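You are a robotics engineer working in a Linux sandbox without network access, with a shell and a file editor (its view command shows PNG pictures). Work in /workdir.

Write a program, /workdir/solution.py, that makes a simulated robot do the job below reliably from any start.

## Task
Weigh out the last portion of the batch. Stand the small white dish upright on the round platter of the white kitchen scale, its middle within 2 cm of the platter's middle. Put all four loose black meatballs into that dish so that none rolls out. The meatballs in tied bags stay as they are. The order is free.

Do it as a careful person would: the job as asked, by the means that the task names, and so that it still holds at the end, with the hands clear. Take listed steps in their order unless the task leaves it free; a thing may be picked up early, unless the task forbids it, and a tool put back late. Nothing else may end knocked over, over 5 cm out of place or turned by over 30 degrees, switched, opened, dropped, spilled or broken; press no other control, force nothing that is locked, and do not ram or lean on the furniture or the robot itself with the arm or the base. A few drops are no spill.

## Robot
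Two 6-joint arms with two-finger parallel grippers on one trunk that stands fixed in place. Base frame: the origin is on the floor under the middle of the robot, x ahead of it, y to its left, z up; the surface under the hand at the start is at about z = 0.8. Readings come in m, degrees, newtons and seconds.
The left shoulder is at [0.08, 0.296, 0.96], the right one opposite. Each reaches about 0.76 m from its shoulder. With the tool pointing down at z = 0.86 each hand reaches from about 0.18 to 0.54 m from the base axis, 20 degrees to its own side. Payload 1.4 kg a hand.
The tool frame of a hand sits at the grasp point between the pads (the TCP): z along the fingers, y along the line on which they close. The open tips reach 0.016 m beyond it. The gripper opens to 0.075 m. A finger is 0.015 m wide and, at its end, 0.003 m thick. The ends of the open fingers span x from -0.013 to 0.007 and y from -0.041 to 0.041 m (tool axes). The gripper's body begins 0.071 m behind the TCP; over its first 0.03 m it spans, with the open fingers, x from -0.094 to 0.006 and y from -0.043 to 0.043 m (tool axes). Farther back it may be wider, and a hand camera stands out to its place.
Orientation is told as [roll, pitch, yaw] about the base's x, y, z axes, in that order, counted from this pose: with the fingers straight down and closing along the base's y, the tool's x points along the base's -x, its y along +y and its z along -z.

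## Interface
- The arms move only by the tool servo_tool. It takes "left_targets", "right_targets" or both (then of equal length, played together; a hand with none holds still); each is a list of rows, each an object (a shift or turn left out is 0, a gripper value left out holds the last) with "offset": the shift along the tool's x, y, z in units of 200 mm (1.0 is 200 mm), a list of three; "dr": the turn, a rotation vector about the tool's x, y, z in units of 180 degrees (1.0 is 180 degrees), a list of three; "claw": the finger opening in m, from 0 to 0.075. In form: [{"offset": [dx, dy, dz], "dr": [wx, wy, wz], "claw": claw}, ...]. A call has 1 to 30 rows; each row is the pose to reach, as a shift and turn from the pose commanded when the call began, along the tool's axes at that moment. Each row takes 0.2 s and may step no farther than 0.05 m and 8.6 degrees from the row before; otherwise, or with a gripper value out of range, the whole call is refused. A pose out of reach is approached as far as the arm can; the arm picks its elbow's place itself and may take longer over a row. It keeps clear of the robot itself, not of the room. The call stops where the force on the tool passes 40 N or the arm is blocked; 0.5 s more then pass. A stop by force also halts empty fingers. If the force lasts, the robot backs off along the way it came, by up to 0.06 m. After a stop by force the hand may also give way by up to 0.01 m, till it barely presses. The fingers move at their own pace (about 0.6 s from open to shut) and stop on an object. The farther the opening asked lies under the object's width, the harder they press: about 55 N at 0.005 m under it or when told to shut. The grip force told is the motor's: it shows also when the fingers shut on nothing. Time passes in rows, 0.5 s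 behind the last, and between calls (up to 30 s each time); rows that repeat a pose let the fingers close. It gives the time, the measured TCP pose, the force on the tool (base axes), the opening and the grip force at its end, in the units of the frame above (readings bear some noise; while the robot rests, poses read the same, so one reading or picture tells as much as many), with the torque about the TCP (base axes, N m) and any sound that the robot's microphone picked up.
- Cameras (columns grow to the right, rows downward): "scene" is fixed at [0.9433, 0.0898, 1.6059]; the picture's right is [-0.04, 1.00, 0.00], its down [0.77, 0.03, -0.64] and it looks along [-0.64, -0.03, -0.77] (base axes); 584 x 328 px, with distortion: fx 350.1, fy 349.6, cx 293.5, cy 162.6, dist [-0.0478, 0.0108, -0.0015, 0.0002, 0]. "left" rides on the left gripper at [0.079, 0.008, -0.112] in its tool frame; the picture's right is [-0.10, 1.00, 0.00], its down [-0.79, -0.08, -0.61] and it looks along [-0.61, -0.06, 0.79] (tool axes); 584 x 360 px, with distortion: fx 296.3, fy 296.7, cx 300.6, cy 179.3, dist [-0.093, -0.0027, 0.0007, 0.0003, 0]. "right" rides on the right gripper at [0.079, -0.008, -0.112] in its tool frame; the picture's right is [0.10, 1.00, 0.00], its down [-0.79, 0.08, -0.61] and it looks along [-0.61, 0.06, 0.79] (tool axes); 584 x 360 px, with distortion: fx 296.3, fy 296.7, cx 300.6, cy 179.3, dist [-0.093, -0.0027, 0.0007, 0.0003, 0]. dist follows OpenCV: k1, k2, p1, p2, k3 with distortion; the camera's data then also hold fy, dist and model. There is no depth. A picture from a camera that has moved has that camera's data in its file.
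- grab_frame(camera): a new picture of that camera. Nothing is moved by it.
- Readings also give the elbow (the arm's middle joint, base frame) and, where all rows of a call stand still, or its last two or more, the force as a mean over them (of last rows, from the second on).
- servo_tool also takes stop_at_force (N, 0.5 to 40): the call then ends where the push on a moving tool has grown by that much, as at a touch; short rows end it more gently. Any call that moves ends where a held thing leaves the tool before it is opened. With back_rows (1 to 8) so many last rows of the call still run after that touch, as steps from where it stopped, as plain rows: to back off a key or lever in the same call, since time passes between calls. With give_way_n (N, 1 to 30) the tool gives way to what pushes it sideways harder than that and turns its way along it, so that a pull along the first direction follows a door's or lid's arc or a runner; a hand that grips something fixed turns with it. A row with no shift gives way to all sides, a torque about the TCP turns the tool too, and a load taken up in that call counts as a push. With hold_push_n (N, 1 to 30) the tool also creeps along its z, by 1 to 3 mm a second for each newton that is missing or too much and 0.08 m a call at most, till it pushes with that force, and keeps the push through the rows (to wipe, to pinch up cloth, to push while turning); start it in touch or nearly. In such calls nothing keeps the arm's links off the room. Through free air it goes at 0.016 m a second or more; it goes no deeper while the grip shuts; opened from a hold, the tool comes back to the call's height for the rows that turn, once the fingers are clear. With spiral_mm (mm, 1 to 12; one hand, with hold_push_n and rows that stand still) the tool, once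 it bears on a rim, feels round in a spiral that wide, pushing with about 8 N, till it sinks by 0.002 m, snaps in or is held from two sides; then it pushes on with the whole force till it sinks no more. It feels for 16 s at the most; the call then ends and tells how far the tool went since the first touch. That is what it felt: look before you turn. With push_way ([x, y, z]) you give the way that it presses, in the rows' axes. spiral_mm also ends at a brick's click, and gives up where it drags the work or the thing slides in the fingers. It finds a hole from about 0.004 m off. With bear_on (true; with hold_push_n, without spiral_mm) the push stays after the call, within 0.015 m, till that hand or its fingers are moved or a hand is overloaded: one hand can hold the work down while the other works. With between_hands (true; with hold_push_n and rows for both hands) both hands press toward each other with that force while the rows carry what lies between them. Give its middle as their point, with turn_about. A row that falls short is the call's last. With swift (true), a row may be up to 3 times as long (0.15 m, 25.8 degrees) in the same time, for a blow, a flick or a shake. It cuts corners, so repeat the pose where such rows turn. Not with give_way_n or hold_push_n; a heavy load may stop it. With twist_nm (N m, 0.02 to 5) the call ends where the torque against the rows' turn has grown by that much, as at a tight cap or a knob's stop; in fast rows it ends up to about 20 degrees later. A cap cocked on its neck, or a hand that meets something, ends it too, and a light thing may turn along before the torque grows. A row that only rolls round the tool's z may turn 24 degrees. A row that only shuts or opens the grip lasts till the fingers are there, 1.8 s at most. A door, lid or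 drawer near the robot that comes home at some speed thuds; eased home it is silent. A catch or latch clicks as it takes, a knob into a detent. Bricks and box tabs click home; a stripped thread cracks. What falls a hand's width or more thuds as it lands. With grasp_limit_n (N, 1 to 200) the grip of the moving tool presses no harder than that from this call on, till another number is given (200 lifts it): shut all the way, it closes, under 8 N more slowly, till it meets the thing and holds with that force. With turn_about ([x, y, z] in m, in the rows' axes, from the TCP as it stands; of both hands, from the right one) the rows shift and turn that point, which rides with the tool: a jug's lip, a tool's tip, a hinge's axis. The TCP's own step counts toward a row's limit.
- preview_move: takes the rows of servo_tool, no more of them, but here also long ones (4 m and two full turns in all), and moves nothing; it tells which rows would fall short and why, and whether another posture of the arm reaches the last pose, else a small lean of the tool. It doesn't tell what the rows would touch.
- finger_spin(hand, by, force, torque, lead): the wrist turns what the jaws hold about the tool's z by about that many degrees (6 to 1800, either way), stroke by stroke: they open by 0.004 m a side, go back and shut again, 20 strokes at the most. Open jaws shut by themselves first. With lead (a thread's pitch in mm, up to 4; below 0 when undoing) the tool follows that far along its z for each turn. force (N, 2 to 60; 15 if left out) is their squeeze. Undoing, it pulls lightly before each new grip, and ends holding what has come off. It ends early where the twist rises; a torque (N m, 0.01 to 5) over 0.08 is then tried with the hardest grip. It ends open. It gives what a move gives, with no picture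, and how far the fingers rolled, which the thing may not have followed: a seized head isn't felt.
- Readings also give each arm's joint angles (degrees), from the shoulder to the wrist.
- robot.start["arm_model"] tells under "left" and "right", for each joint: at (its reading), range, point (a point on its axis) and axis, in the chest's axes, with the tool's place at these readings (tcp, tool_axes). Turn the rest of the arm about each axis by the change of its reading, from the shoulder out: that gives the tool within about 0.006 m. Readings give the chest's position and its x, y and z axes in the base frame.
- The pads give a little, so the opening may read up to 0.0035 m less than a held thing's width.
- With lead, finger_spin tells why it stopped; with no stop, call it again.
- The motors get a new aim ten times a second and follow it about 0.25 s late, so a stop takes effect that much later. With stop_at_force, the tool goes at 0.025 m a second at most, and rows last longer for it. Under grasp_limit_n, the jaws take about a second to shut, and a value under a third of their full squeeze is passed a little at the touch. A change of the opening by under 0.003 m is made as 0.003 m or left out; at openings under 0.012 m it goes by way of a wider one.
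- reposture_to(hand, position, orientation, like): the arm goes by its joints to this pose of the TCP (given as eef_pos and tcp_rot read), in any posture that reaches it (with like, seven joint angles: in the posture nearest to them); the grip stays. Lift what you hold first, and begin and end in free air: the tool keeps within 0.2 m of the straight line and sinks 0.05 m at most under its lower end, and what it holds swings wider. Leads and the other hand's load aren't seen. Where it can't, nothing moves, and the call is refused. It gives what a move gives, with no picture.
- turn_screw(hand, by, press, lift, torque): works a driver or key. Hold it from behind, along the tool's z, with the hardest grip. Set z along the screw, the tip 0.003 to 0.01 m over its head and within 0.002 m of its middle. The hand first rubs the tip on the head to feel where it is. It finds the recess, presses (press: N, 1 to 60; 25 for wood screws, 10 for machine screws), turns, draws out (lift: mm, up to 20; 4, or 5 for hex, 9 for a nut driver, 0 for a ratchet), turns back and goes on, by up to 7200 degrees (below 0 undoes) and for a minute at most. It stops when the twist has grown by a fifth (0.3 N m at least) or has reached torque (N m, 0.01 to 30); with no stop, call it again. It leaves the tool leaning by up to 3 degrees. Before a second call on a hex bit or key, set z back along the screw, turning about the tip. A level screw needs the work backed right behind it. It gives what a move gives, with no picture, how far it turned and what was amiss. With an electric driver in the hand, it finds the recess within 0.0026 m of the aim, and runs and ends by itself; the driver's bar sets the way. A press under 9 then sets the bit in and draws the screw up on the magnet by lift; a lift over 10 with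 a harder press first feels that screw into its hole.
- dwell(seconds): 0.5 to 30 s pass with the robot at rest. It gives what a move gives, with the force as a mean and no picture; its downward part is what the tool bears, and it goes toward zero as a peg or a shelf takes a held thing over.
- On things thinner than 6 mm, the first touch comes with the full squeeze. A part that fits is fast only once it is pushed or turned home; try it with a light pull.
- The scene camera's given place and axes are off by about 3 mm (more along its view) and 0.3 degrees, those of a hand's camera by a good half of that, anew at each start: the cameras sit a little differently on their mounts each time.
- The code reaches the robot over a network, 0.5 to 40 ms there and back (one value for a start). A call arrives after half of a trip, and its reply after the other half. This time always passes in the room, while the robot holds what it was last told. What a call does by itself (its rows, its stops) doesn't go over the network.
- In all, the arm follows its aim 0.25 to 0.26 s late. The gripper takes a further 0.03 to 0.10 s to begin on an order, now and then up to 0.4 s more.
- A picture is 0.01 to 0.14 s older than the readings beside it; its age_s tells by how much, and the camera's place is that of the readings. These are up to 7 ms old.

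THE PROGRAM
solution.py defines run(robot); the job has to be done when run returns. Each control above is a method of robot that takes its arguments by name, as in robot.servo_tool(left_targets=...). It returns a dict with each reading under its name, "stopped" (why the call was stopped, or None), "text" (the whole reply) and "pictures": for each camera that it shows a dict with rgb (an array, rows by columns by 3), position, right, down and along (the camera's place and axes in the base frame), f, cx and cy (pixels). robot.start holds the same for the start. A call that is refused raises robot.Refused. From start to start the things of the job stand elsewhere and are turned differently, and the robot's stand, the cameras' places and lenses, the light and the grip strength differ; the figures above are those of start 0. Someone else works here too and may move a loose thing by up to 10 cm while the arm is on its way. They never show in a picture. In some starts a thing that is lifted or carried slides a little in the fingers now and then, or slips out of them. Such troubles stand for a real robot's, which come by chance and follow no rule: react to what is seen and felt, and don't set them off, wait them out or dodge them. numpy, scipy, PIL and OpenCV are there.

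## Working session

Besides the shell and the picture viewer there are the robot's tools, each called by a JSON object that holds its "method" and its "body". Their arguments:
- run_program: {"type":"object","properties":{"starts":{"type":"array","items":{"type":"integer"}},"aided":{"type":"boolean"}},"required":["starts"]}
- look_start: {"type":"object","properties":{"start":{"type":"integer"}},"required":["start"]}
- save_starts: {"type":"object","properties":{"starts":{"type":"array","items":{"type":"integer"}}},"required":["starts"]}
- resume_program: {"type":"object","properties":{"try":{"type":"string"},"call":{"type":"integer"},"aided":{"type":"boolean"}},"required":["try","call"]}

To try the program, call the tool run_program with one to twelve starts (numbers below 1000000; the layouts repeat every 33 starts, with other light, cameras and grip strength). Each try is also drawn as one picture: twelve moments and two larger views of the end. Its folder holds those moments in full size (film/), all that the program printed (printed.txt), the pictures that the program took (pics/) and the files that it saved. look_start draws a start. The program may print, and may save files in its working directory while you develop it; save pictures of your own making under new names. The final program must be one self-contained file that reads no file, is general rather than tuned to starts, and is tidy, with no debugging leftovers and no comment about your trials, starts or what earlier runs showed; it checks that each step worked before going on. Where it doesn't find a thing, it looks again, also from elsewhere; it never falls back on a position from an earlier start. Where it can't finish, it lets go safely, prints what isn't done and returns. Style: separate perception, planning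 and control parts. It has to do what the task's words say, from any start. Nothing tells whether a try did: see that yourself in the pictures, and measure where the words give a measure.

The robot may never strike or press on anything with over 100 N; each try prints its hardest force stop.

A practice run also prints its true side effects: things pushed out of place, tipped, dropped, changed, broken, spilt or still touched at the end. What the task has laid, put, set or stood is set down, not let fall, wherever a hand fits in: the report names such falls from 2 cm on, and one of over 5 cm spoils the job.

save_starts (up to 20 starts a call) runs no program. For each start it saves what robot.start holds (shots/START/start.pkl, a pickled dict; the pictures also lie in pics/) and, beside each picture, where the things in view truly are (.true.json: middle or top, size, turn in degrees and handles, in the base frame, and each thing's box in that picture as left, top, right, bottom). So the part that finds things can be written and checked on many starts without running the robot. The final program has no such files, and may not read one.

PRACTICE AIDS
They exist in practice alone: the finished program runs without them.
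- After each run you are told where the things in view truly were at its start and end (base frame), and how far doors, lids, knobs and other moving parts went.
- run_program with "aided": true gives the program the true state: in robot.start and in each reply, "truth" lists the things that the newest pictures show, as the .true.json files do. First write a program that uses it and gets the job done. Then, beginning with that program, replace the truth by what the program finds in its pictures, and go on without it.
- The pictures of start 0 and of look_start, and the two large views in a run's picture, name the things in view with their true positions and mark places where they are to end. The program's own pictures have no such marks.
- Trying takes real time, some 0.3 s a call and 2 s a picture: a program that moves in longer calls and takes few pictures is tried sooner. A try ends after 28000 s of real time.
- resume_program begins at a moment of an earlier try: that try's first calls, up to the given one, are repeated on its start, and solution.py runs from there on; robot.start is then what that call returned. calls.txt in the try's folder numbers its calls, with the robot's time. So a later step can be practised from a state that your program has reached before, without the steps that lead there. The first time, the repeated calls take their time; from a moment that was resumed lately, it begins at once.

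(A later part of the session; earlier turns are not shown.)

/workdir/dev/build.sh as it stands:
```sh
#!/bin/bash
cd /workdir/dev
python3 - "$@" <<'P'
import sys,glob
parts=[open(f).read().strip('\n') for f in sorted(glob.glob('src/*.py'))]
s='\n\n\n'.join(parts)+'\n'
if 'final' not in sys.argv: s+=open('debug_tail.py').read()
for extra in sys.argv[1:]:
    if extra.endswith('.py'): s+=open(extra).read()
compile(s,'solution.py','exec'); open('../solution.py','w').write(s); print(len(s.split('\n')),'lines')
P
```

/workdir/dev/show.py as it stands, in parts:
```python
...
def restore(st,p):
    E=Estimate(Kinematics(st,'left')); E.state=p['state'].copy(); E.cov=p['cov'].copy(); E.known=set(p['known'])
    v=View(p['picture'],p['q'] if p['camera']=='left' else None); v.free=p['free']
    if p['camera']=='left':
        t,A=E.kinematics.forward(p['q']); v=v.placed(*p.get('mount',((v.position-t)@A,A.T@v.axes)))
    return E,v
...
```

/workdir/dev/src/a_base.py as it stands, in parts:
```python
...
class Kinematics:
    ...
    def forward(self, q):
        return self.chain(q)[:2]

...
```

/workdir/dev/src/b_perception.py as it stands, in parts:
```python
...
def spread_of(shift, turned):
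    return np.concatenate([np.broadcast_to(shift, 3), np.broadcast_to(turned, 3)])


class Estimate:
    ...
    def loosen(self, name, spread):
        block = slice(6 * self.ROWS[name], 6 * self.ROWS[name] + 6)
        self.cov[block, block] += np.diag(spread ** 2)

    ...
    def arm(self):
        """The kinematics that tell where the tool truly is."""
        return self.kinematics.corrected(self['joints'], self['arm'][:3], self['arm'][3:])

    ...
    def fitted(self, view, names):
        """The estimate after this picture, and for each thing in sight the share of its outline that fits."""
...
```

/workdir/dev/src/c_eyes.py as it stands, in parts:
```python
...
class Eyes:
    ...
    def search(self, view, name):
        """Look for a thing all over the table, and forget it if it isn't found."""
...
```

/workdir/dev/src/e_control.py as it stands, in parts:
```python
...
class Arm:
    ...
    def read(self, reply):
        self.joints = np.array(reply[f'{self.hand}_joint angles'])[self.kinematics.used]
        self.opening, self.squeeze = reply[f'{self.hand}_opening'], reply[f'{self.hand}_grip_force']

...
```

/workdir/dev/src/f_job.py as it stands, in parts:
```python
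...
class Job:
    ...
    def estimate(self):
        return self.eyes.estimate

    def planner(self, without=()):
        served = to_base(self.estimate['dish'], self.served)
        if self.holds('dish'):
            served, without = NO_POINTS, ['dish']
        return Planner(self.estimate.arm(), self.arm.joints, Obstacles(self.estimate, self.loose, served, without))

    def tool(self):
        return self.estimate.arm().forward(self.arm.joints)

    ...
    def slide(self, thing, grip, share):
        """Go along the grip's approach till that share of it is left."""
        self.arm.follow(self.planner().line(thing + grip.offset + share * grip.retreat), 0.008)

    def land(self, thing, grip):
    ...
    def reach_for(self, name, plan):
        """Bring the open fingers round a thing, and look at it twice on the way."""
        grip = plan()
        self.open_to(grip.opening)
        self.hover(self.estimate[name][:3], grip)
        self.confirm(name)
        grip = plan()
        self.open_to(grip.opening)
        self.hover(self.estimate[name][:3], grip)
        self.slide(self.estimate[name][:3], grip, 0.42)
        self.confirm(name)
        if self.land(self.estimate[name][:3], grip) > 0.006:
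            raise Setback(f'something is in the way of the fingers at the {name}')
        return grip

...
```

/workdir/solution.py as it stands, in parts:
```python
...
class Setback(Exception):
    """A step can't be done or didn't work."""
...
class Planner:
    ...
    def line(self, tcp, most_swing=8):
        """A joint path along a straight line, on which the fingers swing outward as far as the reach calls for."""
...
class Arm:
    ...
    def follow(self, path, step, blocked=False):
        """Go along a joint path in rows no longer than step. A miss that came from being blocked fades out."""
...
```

```bash
cd /workdir; for f in $(grep -l "in the way of the fingers at the ball" runs/{09[7-9],10[0-6],118}_*/dbg.txt); do echo $f; grep -B11 "in the way of the fingers at the ball" $f | cut -c1-200; done; cat dev/show.py
```

```text
runs/098_start8/dbg.txt
 326.8   move left [503.5 -79.9 936.4] miss [3.3 3.8 7.1] F [6.5, -4.4, 1.9] open 0.0381 sq 0.0 sag [ 0.3  1.2 -0.9  0.7 -0.5  0.7]
 326.8 LOOK #36 left arm [ 0.6  0.2 -1.1] 0.2deg d[0.4, -0.1, 0.0] b0.45 d0.93 s0.76 / b0.46 d0.95 s0.77 / d0.95 s0.77 MISSED {'ball'}
 326.8 LOOK #37 scene arm [-0.6  0.4 -0.1] 0.0deg d[-1.4, 0.8, 0.0] b[3.9, -3.4, -0.0] b0.71 d1.00 s0.85 t0.83 
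 326.8   plan take_ball at [ 549.9 -119.4  850.8] off [-5.2  3.9  7.6] tilt 41 lean 12 open 38 room -0.8 q [ 43.  62.  43.  32.  92. -14.]
 331.6   move left [496.4 -90.7 934.3] miss [ 2.2 -0.4  4.1] F [4.6, -4.3, 1.9] open 0.0381 sq 0.0 sag [ 0.2  0.8 -0.1  0.5 -0.7  0.9]
 334.0   move left [ 522.8 -107.1  896.8] miss [3.8 1.7 2.3] F [-7.0, 6.0, -0.6] open 0.0381 sq 0.0 sag [ 0.5  0.7 -0.   0.7 -0.6  0.8]
 334.0 LOOK #38 left arm [-1.7 -1.1  1.2] 0.3deg d[-0.8, 0.1, -0.0] b0.23 d0.93 s0.84 / b0.27 d0.94 s0.85 / d0.93 s0.84 MISSED {'ball'}
 334.0 LOOK #39 scene arm [-0.1  0.   0. ] 0.0deg d[0.5, 0.1, -0.0] b[0.6, 0.3, -0.0] b0.64 d1.00 s0.78 t0.83 
 336.4   move left [ 536.6 -117.8  882. ] miss [ 2.  -0.3  7.6] F [-11.2, 10.0, 0.7] open 0.0381 sq 0.3 sag [ 0.4  1.6 -0.7  1.4 -0.8  0.7]
 337.5   move left [ 540.6 -122.1  881.8] miss [ 2.3 -2.  12.7] F [-5.9, 5.0, 3.0] open 0.0381 sq 0.3 sag [ 0.4  2.3 -0.2  1.3 -0.8  0.9]
 337.5   LANDED [ 1.4 -1.3 13.8] ang 3.5 F [-5.9, 5.0, 3.0]
 337.5 SETBACK something is in the way of the fingers at the ball < move_ball take_ball reach_for
runs/102_start17/dbg.txt
 138.3   claw 0.044 -> 0.0440 grip 0.1
 140.8   move left [532.1 180.8 884.1] miss [ 1.1 -0.8  3.7] F [2.6, -1.6, 3.0] open 0.0440 sq 0.1 sag [-0.1  1.3 -1.5  1.2 -0.1 -0.1]
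 140.8 LOOK #19 left arm [-2.5  0.5 -2.8] 0.3deg d[1.0, -0.7, 0.0] b[-1.8, -0.1, -0.0] b0.91 d0.79 t0.71 
 140.8   plan take_ball at [544.5 171.6 814.5] off [-3.7  1.   8.4] tilt 12 lean 0 open 44 room 7.9 q [14. 65. 41. 67. 89. -0.]
 142.7   move left [527.9 176.8 876.1] miss [-2.8 -1.6 -6.9] F [6.9, -1.4, -0.2] open 0.0440 sq 0.0 sag [-0.3 -0.2 -0.8  0.4  0.1 -0.1]
 144.4   move left [539.  176.5 850.6] miss [ 1.  -0.   3.2] F [-1.4, 0.1, 0.9] open 0.0440 sq 0.1 sag [-0.1 -0.3  0.9 -0.6  0.1 -0.1]
 144.4 LOOK #20 left arm [-2.9  0.4 -1.8] 0.2deg b[0.1, 0.1, 0.0] b1.00 t0.85 
 145.9   move left [545.7 174.8 833.9] miss [ 1.2 -0.5  1.9] F [-2.3, 0.4, 1.2] open 0.0440 sq 0.0 sag [-0.2 -0.3  0.9 -0.5  0.1 -0.1]
 147.2   move left [544.6 175.9 817.8] miss [-1.7  1.1 -5.3] F [-12.6, 2.5, -0.3] open 0.0440 sq 0.0 sag [-0.1 -0.6  0.1 -0.1  0.1 -0.1]
 148.1   move left [541.4 175.6 818.2] miss [-4.9  0.7 -5. ] F [-0.4, -0.3, 0.5] open 0.0440 sq 0.2 sag [-0.2 -2.   2.1 -2.1  0.2 -0. ]
 148.1   LANDED [-5.   0.7 -5.5] ang 3.1 F [-0.4, -0.3, 0.5]
 148.1 SETBACK something is in the way of the fingers at the ball < move_ball take_ball reach_for
runs/106_start111/dbg.txt
 249.4   claw 0.044 -> 0.0440 grip 0.1
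 252.1   move left [575.1 219.6 888.9] miss [ 0.5 -1.5 -2.9] F [-10.9, 0.9, -2.3] open 0.0440 sq 0.1 sag [-0.1 -0.1 -0.4  0.6 -0.  -0.2]
 252.1 LOOK #26 left arm [-9.2 -1.4 -7.7] 1.9deg b[-1.1, 0.4, -0.0] b0.46 t0.32 / b1.00 t0.79 
 252.1   plan take_ball at [584.6 226.6 814.5] off [-2.6  0.3  9.7] tilt 15 lean 0 open 38 room 6.4 q [ 8. 59. 49. 51. 89.  0.]
 255.2   claw 0.038 -> 0.0381 grip 0.0
 256.7   move left [580.2 224.9 902.9] miss [-0.3 -1.4  0.5] F [13.3, -3.0, 2.6] open 0.0381 sq 0.2 sag [-0.2 -0.1  0.2  0.2 -0.1 -0.1]
 258.9   move left [589.  225.5 865.9] miss [-1.5  0.7 -0.7] F [-6.4, 1.4, -0.2] open 0.0381 sq 0.1 sag [-0.1 -0.2  0.3 -0.2 -0.   0.1]
 258.9 LOOK #27 left arm [ 9.4 -0.9  9.9] 1.9deg b[0.0, 0.1, -0.0] b0.02 t0.29 / b1.00 t0.79 
 260.4   move left [584.3 225.5 830.5] miss [-1.7  0.3 -8.6] F [7.4, -0.6, 0.1] open 0.0381 sq 0.0 sag [-0.1 -1.3  0.6 -0.3 -0.1  0.1]
 261.6   move left [589.7 224.4 837.9] miss [ 1.5 -0.4  7.8] F [-6.1, 1.1, 0.0] open 0.0381 sq 0.1 sag [-0.1  0.1  0.2 -0.   0.   0.1]
 261.6   LANDED [ 1.4 -0.4  7.4] ang 1.6 F [-6.1, 1.1, 0.0]
 261.6 SETBACK something is in the way of the fingers at the ball < move_ball take_ball reach_for
import sys,glob
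from common import *
exec(source('abc'))
def read(run):
    import os
    d=f'/workdir/runs/{run}' if os.path.isdir(f'/workdir/runs/{run}') else glob.glob(f'/workdir/runs/{run}*')[0]; st,P=pickle.load(open(d+'/pics.pkl','rb'))
    for p in P: p['picture']['rgb']=cv2.imdecode(p['picture']['rgb'],1); p['free']=cv2.imdecode(p['free'],0)
    return st,P
def restore(st,p):
    E=Estimate(Kinematics(st,'left')); E.state=p['state'].copy(); E.cov=p['cov'].copy(); E.known=set(p['known'])
    v=View(p['picture'],p['q'] if p['camera']=='left' else None); v.free=p['free']
    if p['camera']=='left':
        t,A=E.kinematics.forward(p['q']); v=v.placed(*p.get('mount',((v.position-t)@A,A.T@v.axes)))
    return E,v
if __name__=='__main__':
    st,P=read(sys.argv[1]); ims=[]; raw='raw' in sys.argv
    for i in [int(a) for a in sys.argv[2:] if a.lstrip('-').isdigit()]:
        p=P[i]; E,v=restore(st,p); im=p['picture']['rgb'].copy() if raw or not E.known else overlay(p['picture']['rgb'],E,v,sorted(E.known),1,extra=p['balls'])
        cv2.putText(im,f"{i} {p['step']}",(3,im.shape[0]-6),0,.5,(255,255,0),1); ims.append(im)
    save('a.png',grid(ims,3 if len(ims)>4 else 2))
```

```bash
cd /workdir; python3 - <<'P'
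import re,glob,numpy as np
rows=[]
for f in sorted(glob.glob('runs/*/dbg.txt')):
    r=int(f[5:8])
    if r<85: continue
    L=open(f).read().split('\n'); step=None; prev=None
    for i,l in enumerate(L):
        if '== ' in l: step=l.split('== ')[1].split()[0]
        m=re.search(r'move left \[(.*?)\] miss \[(.*?)\] F \[(.*?)\]',l)
        if m:
            p=np.array(m[1].split(),float); d=np.array(m[2].split(),float)
            rows.append((np.linalg.norm(d),f[5:-8],i+1,step,d,None if prev is None else (p-prev).round(),m[3])); prev=p
n=np.array([r[0] for r in rows]); print(len(n),np.percentile(n,[50,90,99,99.9]).round(1), len({r[1] for r in rows}))
for r in sorted(rows,key=lambda r:-r[0])[:45]: print('%.1f'%r[0],*r[1:])
P
```

```text
6398 [ 2.4  5.8 11.6 18.8] 108
23.4 104_start11 105 take_ball [ -8.3   2.5 -21.7] [-7.  2. 32.] 11.2, -1.2, -0.8
21.6 098_start8 449 recover [ 0.9  3.3 21.3] [ 1.  3. 31.] 3.4, -1.2, 2.5
21.4 103_start12 115 take_ball [ 2.6 -0.5 21.2] [ 1. -0. 75.] -8.4, 2.4, -2.2
21.2 099_start15 260 serve_ball [ 0.7  2.9 21. ] [ -92. -280.   80.] -1.8, 2.2, -3.0
19.5 104_start19 248 take_ball [ 2.9 -1.4 19.2] [ 4. -0. 70.] -6.3, 1.1, 0.1
19.4 100_start25 241 serve_ball [ 0.5 -2.1 19.3] [-102. -302.   67.] 1.6, -1.6, -0.3
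18.9 098_start6 79 take_ball [ 1.1  1.2 18.8] [-1.  1. 73.] -13.4, 3.5, -3.1
18.7 098_start6 250 take_ball [ 2.7 -0.4 18.5] [ 2.  1. 70.] -6.4, 0.8, -1.6
18.2 099_start14 297 survey [-1.2  7.  16.8] [ 96. 271.  16.] -0.3, -0.7, -0.3
18.1 090_start26 75 take_ball [ 1.8  0.1 18. ] [ 2. -1. 74.] -14.0, 0.6, -1.8
17.0 098_start8 389 recover [ 0.6  4.4 16.4] [ 0.  4. 26.] 10.8, -1.6, 5.4
16.8 117_start1007 30 nudge [ -3.1   2.5 -16.3] [-11.   2.  28.] 1.3, -1.4, -2.5
16.6 099_start8 224 take_ball [ 3.8  3.7 15.7] [ 257.   86. -124.] -9.5, 0.2, -1.3
16.4 085_start32 4 serve_ball [ 4.1 -1.4 15.8] None -1.3, 2.0, -0.8
16.2 099_start14 303 survey [-3.1  5.6 14.9] [-163. -300.   39.] -0.5, 1.4, -1.7
15.9 099_start14 283 survey [ 0.5  6.4 14.6] [-127.  168.  110.] 2.1, -1.1, 0.5
15.8 098_start11 76 take_ball [ -4.9   0.9 -15. ] [-5.  1. 36.] 12.1, -1.3, 0.2
15.8 090_start31 298 take_ball [-1.1  3.6 15.3] [ 183.   18. -138.] -4.5, 1.0, 0.3
15.7 100_start31 203 take_ball [ -4.2   2.5 -14.9] [-2.  2. 38.] 11.5, -1.5, -0.3
15.5 090_start31 289 survey [-5.3  5.2 13.6] [-120.  242.  124.] -3.8, 1.3, -4.3
15.4 099_start14 291 survey [-0.4  5.  14.6] [  97. -182.  -67.] -6.1, 7.2, -3.0
15.3 099_start14 273 serve_ball [ 1.   4.8 14.5] [ -61. -284.   69.] 2.9, -0.9, 0.0
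15.2 098_start7 187 take_ball [ 1.6 -0.9 15.1] [ 4. -0. 71.] 12.2, -1.3, 0.2
15.1 090_start31 350 serve_ball [-2.6  3.3 14.5] [-108. -242.   70.] 2.7, -3.0, 0.2
14.8 090_start31 278 serve_ball [-0.7  2.  14.6] [-122. -303.   64.] 3.6, -2.9, 0.8
14.6 098_start8 332 survey [ 2.4  3.6 13.9] [ 78. 257.  17.] -0.7, -0.1, 0.2
14.4 098_start8 380 survey [ 2.2  4.2 13.6] [ 79. 258.  17.] -6.6, 2.3, -2.4
14.3 106_start111 80 take_ball [-0.4  0.3 14.3] [-1. -0. 68.] -11.5, 3.5, -2.0
13.9 098_start9 221 take_ball [ 2.5  0.8 13.7] [ 2.  1. 72.] -6.6, 1.4, -1.7
13.9 098_start8 476 survey [ 2.7  5.7 12.4] [ 79. 262.  18.] -3.3, 0.2, -1.7
13.8 101_start28 71 take_ball [ -2.2   0.4 -13.6] [-4.  0. 37.] 11.2, -1.0, 0.3
13.6 090_start31 360 survey [-3.4  3.2 12.8] [-91. 233. 120.] 2.4, -2.2, 1.4
13.6 101_start22 190 take_ball [ 2.  -0.3 13.4] [ 4. -1. 68.] 2.4, -0.1, 0.0
13.6 098_start7 244 serve_ball [ 0.4 -1.1 13.5] [ -49. -265.   63.] -0.4, -0.4, -1.2
13.5 111_start1007 231 take_ball [ 0.1  0.5 13.5] [ 12.  -3. -15.] -1.3, -0.3, 1.7
13.3 099_start15 256 take_ball [ 0.7  1.6 13.2] [ 2.  1. 68.] -3.9, 0.2, -2.6
13.3 099_start17 261 take_ball [ -5.4   0.6 -12.1] [-5. -0. 42.] 13.7, -1.6, -0.7
13.2 118_start3021 60 stand_dish [ -3.7   0.7 -12.7] [ 121. -158.   35.] -6.0, 7.0, -2.4
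13.1 099_start14 309 survey [ 1.3  6.9 11.1] [-72. 404.   9.] 2.4, -0.4, 3.0
13.1 099_start12 132 take_ball [ 1.7  0.7 13. ] [ 1.  2. 65.] 1.2, -1.2, -0.7
13.1 099_start15 271 survey [-3.7  3.8 12. ] [-142.  206.   92.] 1.8, -2.0, 2.7
13.1 099_start12 28 stand_dish [ -4.2   3.1 -12. ] [  12. -208.   38.] 3.8, -4.3, 0.9
13.1 098_start8 312 take_ball [ 2.3 -2.  12.7] [ 4. -4. -0.] -5.9, 5.0, 3.0
13.0 100_start25 237 take_ball [ 0.8  0.6 13. ] [ 2.  0. 68.] 0.9, 0.2, 0.9
12.9 098_start7 191 serve_ball [-2.   1.  12.7] [-146. -291.   51.] -3.0, 3.6, -1.5
```

```bash
cd /workdir; python3 - <<'P'
import re,glob,numpy as np
rows={}
for f in sorted(glob.glob('runs/*/dbg.txt')):
    r=int(f[5:8])
    if r<85: continue
    L=open(f).read().split('\n'); step=None
    for i,l in enumerate(L):
        if '== ' in l: step=l.split('== ')[1].split()[0]; looks=0
        if 'LOOK' in l and ' left ' in l:
            looks+=1
            if looks==2 and step in('take_ball','take_dish','serve_ball','nudge'):
                m=re.search(r'move left \[(.*?)\] miss \[(.*?)\] F \[(.*?)\]',L[i-1])
                if m: d=np.array(m[2].split(),float); rows.setdefault(step,[]).append((np.linalg.norm(d),f[5:-8],i,d,m[3]))
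for k,R in rows.items():
    n=np.array([r[0] for r in R]); print(k,len(n),np.percentile(n,[50,90,99,100]).round(1))
    for r in sorted(R,key=lambda r:-r[0])[:6]: print('   %.1f'%r[0],*r[1:])
P
```

```text
serve_ball 344 [2.5 5.3 8.7 9.7]
   9.7 085_start32 6 [0.9 0.8 9.6] 0.7, 0.7, 2.4
   9.3 090_start28 250 [ 1.7 -0.   9.1] 1.8, -0.8, 0.9
   9.2 090_start29 259 [-2.3  2.2 -8.6] 5.7, -4.9, 1.0
   8.8 098_start3 130 [ 2.1 -0.8  8.5] -0.1, 0.8, 2.0
   8.6 098_start11 252 [1.3 1.6 8.3] 0.4, -0.2, 1.7
   8.5 099_start15 262 [0.6 3.2 7.9] 1.2, -0.1, 2.3
take_ball 366 [ 2.4  4.1  7.2 13.5]
   13.5 111_start1007 231 [ 0.1  0.5 13.5] -1.3, -0.3, 1.7
   9.3 090_start30 341 [2.3 1.2 8.9] 7.2, -0.4, 2.0
   9.0 090_start26 236 [-2.1 -0.2 -8.7] 6.1, 0.0, 1.1
   7.4 104_start4 88 [ 2.2 -2.   6.8] -12.3, 1.2, -0.8
   7.0 106_start111 186 [ 5.  -0.6  4.9] -8.4, 1.1, -0.3
   6.8 085_start32 29 [ 2.6 -0.9  6.2] -6.7, 1.4, 0.7
take_dish 109 [2.1 3.8 4.9 5. ]
   5.0 104_start7 49 [ 1.1 -1.3  4.7] -1.7, 1.5, 1.9
   5.0 103_start1 49 [ 3.9 -0.8  3. ] 0.8, 0.4, 1.7
   4.4 103_start4 49 [ 1.5 -0.9  4. ] 4.2, -1.1, 0.4
   4.3 104_start19 49 [1.3 0.4 4.1] -3.2, 2.0, 1.5
   4.3 090_start28 15 [-2.5  2.3 -2.6] 0.4, 0.5, 0.8
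   4.2 103_start9 55 [ 4.1 -0.9  0. ] -6.0, 4.1, 0.7
nudge 3 [2.5 4.1 4.4 4.4]
   4.4 116_start2009 61 [-0.3 -1.4  4.2] 3.0, -4.6, 0.8
   2.5 117_start1007 24 [-1.7 -0.9  1.6] -1.1, 0.5, 0.5
   2.3 120_start3028 61 [0.4 2.2 0.4] -6.2, 5.6, -0.9
```

```bash
cd /workdir/dev; cat > t_jolt2.py <<'P'
from show import *
np.set_printoptions(precision=1,suppress=True,linewidth=200)
st,P=read('122_start4010'); i=9; p=P[i]
E,v=restore(st,p); E.state=P[i-1]['state'].copy(); E.cov=P[i-1]['cov'].copy(); E.known=set(P[i-1]['known'])
E.loosen('arm',E.DRIFT['arm']); p0=E.arm().forward(p['q'])[0]
for name,sp in [('1x',E.JOLT),('1.5x',1.5*E.JOLT),('2x',2*E.JOLT),('10mm 2deg',spread_of(.01,2.)),('10mm 1.2deg',spread_of(.01,1.2))]:
    J=copy.deepcopy(E); J.loosen('arm',sp); F,f=J.fitted(v,sorted(E.known))
    print(name,{k:round(x,2) for k,x in f.items()},(F.arm().forward(p['q'])[0]-p0)*1e3)
for sp in ([0,2,0,0,0,0],[0,2,2,2,0,0],[1,2,2,2,1,1]):
    J=copy.deepcopy(E); J.loosen('joints',np.array(sp,float)); F,f=J.fitted(v,sorted(E.known))
    print(sp,{k:round(x,2) for k,x in f.items()},(F.arm().forward(p['q'])[0]-p0)*1e3,F['joints']-E['joints'])
P
python3 t_jolt2.py
```

```text
1x {'ball': np.float64(0.52), 'scale': np.float64(0.3), 'tray': np.float64(0.31)} [ -9.8   1.6 -10. ]
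1.5x {'ball': np.float64(0.58), 'scale': np.float64(0.35), 'tray': np.float64(0.31)} [-10.8   6.1 -10.3]
2x {'ball': np.float64(0.92), 'dish': np.float64(0.87), 'scale': np.float64(0.33), 'tray': np.float64(0.38)} [-10.1  -7.1 -17. ]
10mm 2deg {'ball': np.float64(0.83), 'scale': np.float64(0.25), 'tray': np.float64(0.41)} [ -9.1  -2.4 -13.9]
10mm 1.2deg {'ball': np.float64(0.93), 'scale': np.float64(0.39), 'tray': np.float64(0.31)} [ -9.3   3.6 -12.2]
[0, 2, 0, 0, 0, 0] {'ball': np.float64(0.9), 'scale': np.float64(0.52), 'tray': np.float64(0.59)} [ -7.7   2.1 -12.9] [ 0.1  3.6  0.3 -0.3  0.   0.1]
[0, 2, 2, 2, 0, 0] {'ball': np.float64(0.29), 'scale': np.float64(0.38), 'tray': np.float64(0.24)} [-6.3 -3.7 -3.6] [-0.   2.6 -2.6 -3.8  0.  -0. ]
[1, 2, 2, 2, 1, 1] {'ball': np.float64(0.35), 'scale': np.float64(0.33), 'tray': np.float64(0.24)} [-2.9 -2.2 -3.9] [ 0.3  1.3 -1.3 -0.7  1.6 -0.1]
```

```bash
cd /workdir/dev; python3 - <<'P'
f='src/f_job.py'; s=open(f).read()
old='''        """Go along the grip's approach till that share of it is left."""
        self.arm.follow(self.planner().line(thing + grip.offset + share * grip.retreat), 0.008)
'''
new='''        """Go along the grip's approach till that share of it is left; give the distance by which the hand misses."""
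        aim = thing + grip.offset + share * grip.retreat
        self.arm.follow(self.planner().line(aim), 0.008)
        return np.linalg.norm(aim - self.tool()[0])
'''
assert old in s; s=s.replace(old,new)
old='''        self.slide(self.estimate[name][:3], grip, 0.42)
'''
new='''        if self.slide(self.estimate[name][:3], grip, 0.42) > 0.012:
            raise Setback(f'the fingers are held up on their way to the {name}')
'''
assert old in s; s=s.replace(old,new)
open(f,'w').write(s)
P
./build.sh final; awk 'length>120' ../solution.py | wc -l; diff solution_final_121.py ../solution.py; cp -r src src_bak_123; cp ../solution.py solution_final_123.py; md5sum ../solution.py
```

```text
1570 lines
0
1255,1256c1255,1258
<         """Go along the grip's approach till that share of it is left."""
<         self.arm.follow(self.planner().line(thing + grip.offset + share * grip.retreat), 0.008)
---
>         """Go along the grip's approach till that share of it is left; give the distance by which the hand misses."""
>         aim = thing + grip.offset + share * grip.retreat
>         self.arm.follow(self.planner().line(aim), 0.008)
>         return np.linalg.norm(aim - self.tool()[0])
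1357c1359,1360
<         self.slide(self.estimate[name][:3], grip, 0.42)
---
>         if self.slide(self.estimate[name][:3], grip, 0.42) > 0.012:
>             raise Setback(f'the fingers are held up on their way to the {name}')
2cf8411ab7cbf01a85a130f4df753b3c  ../solution.py
```

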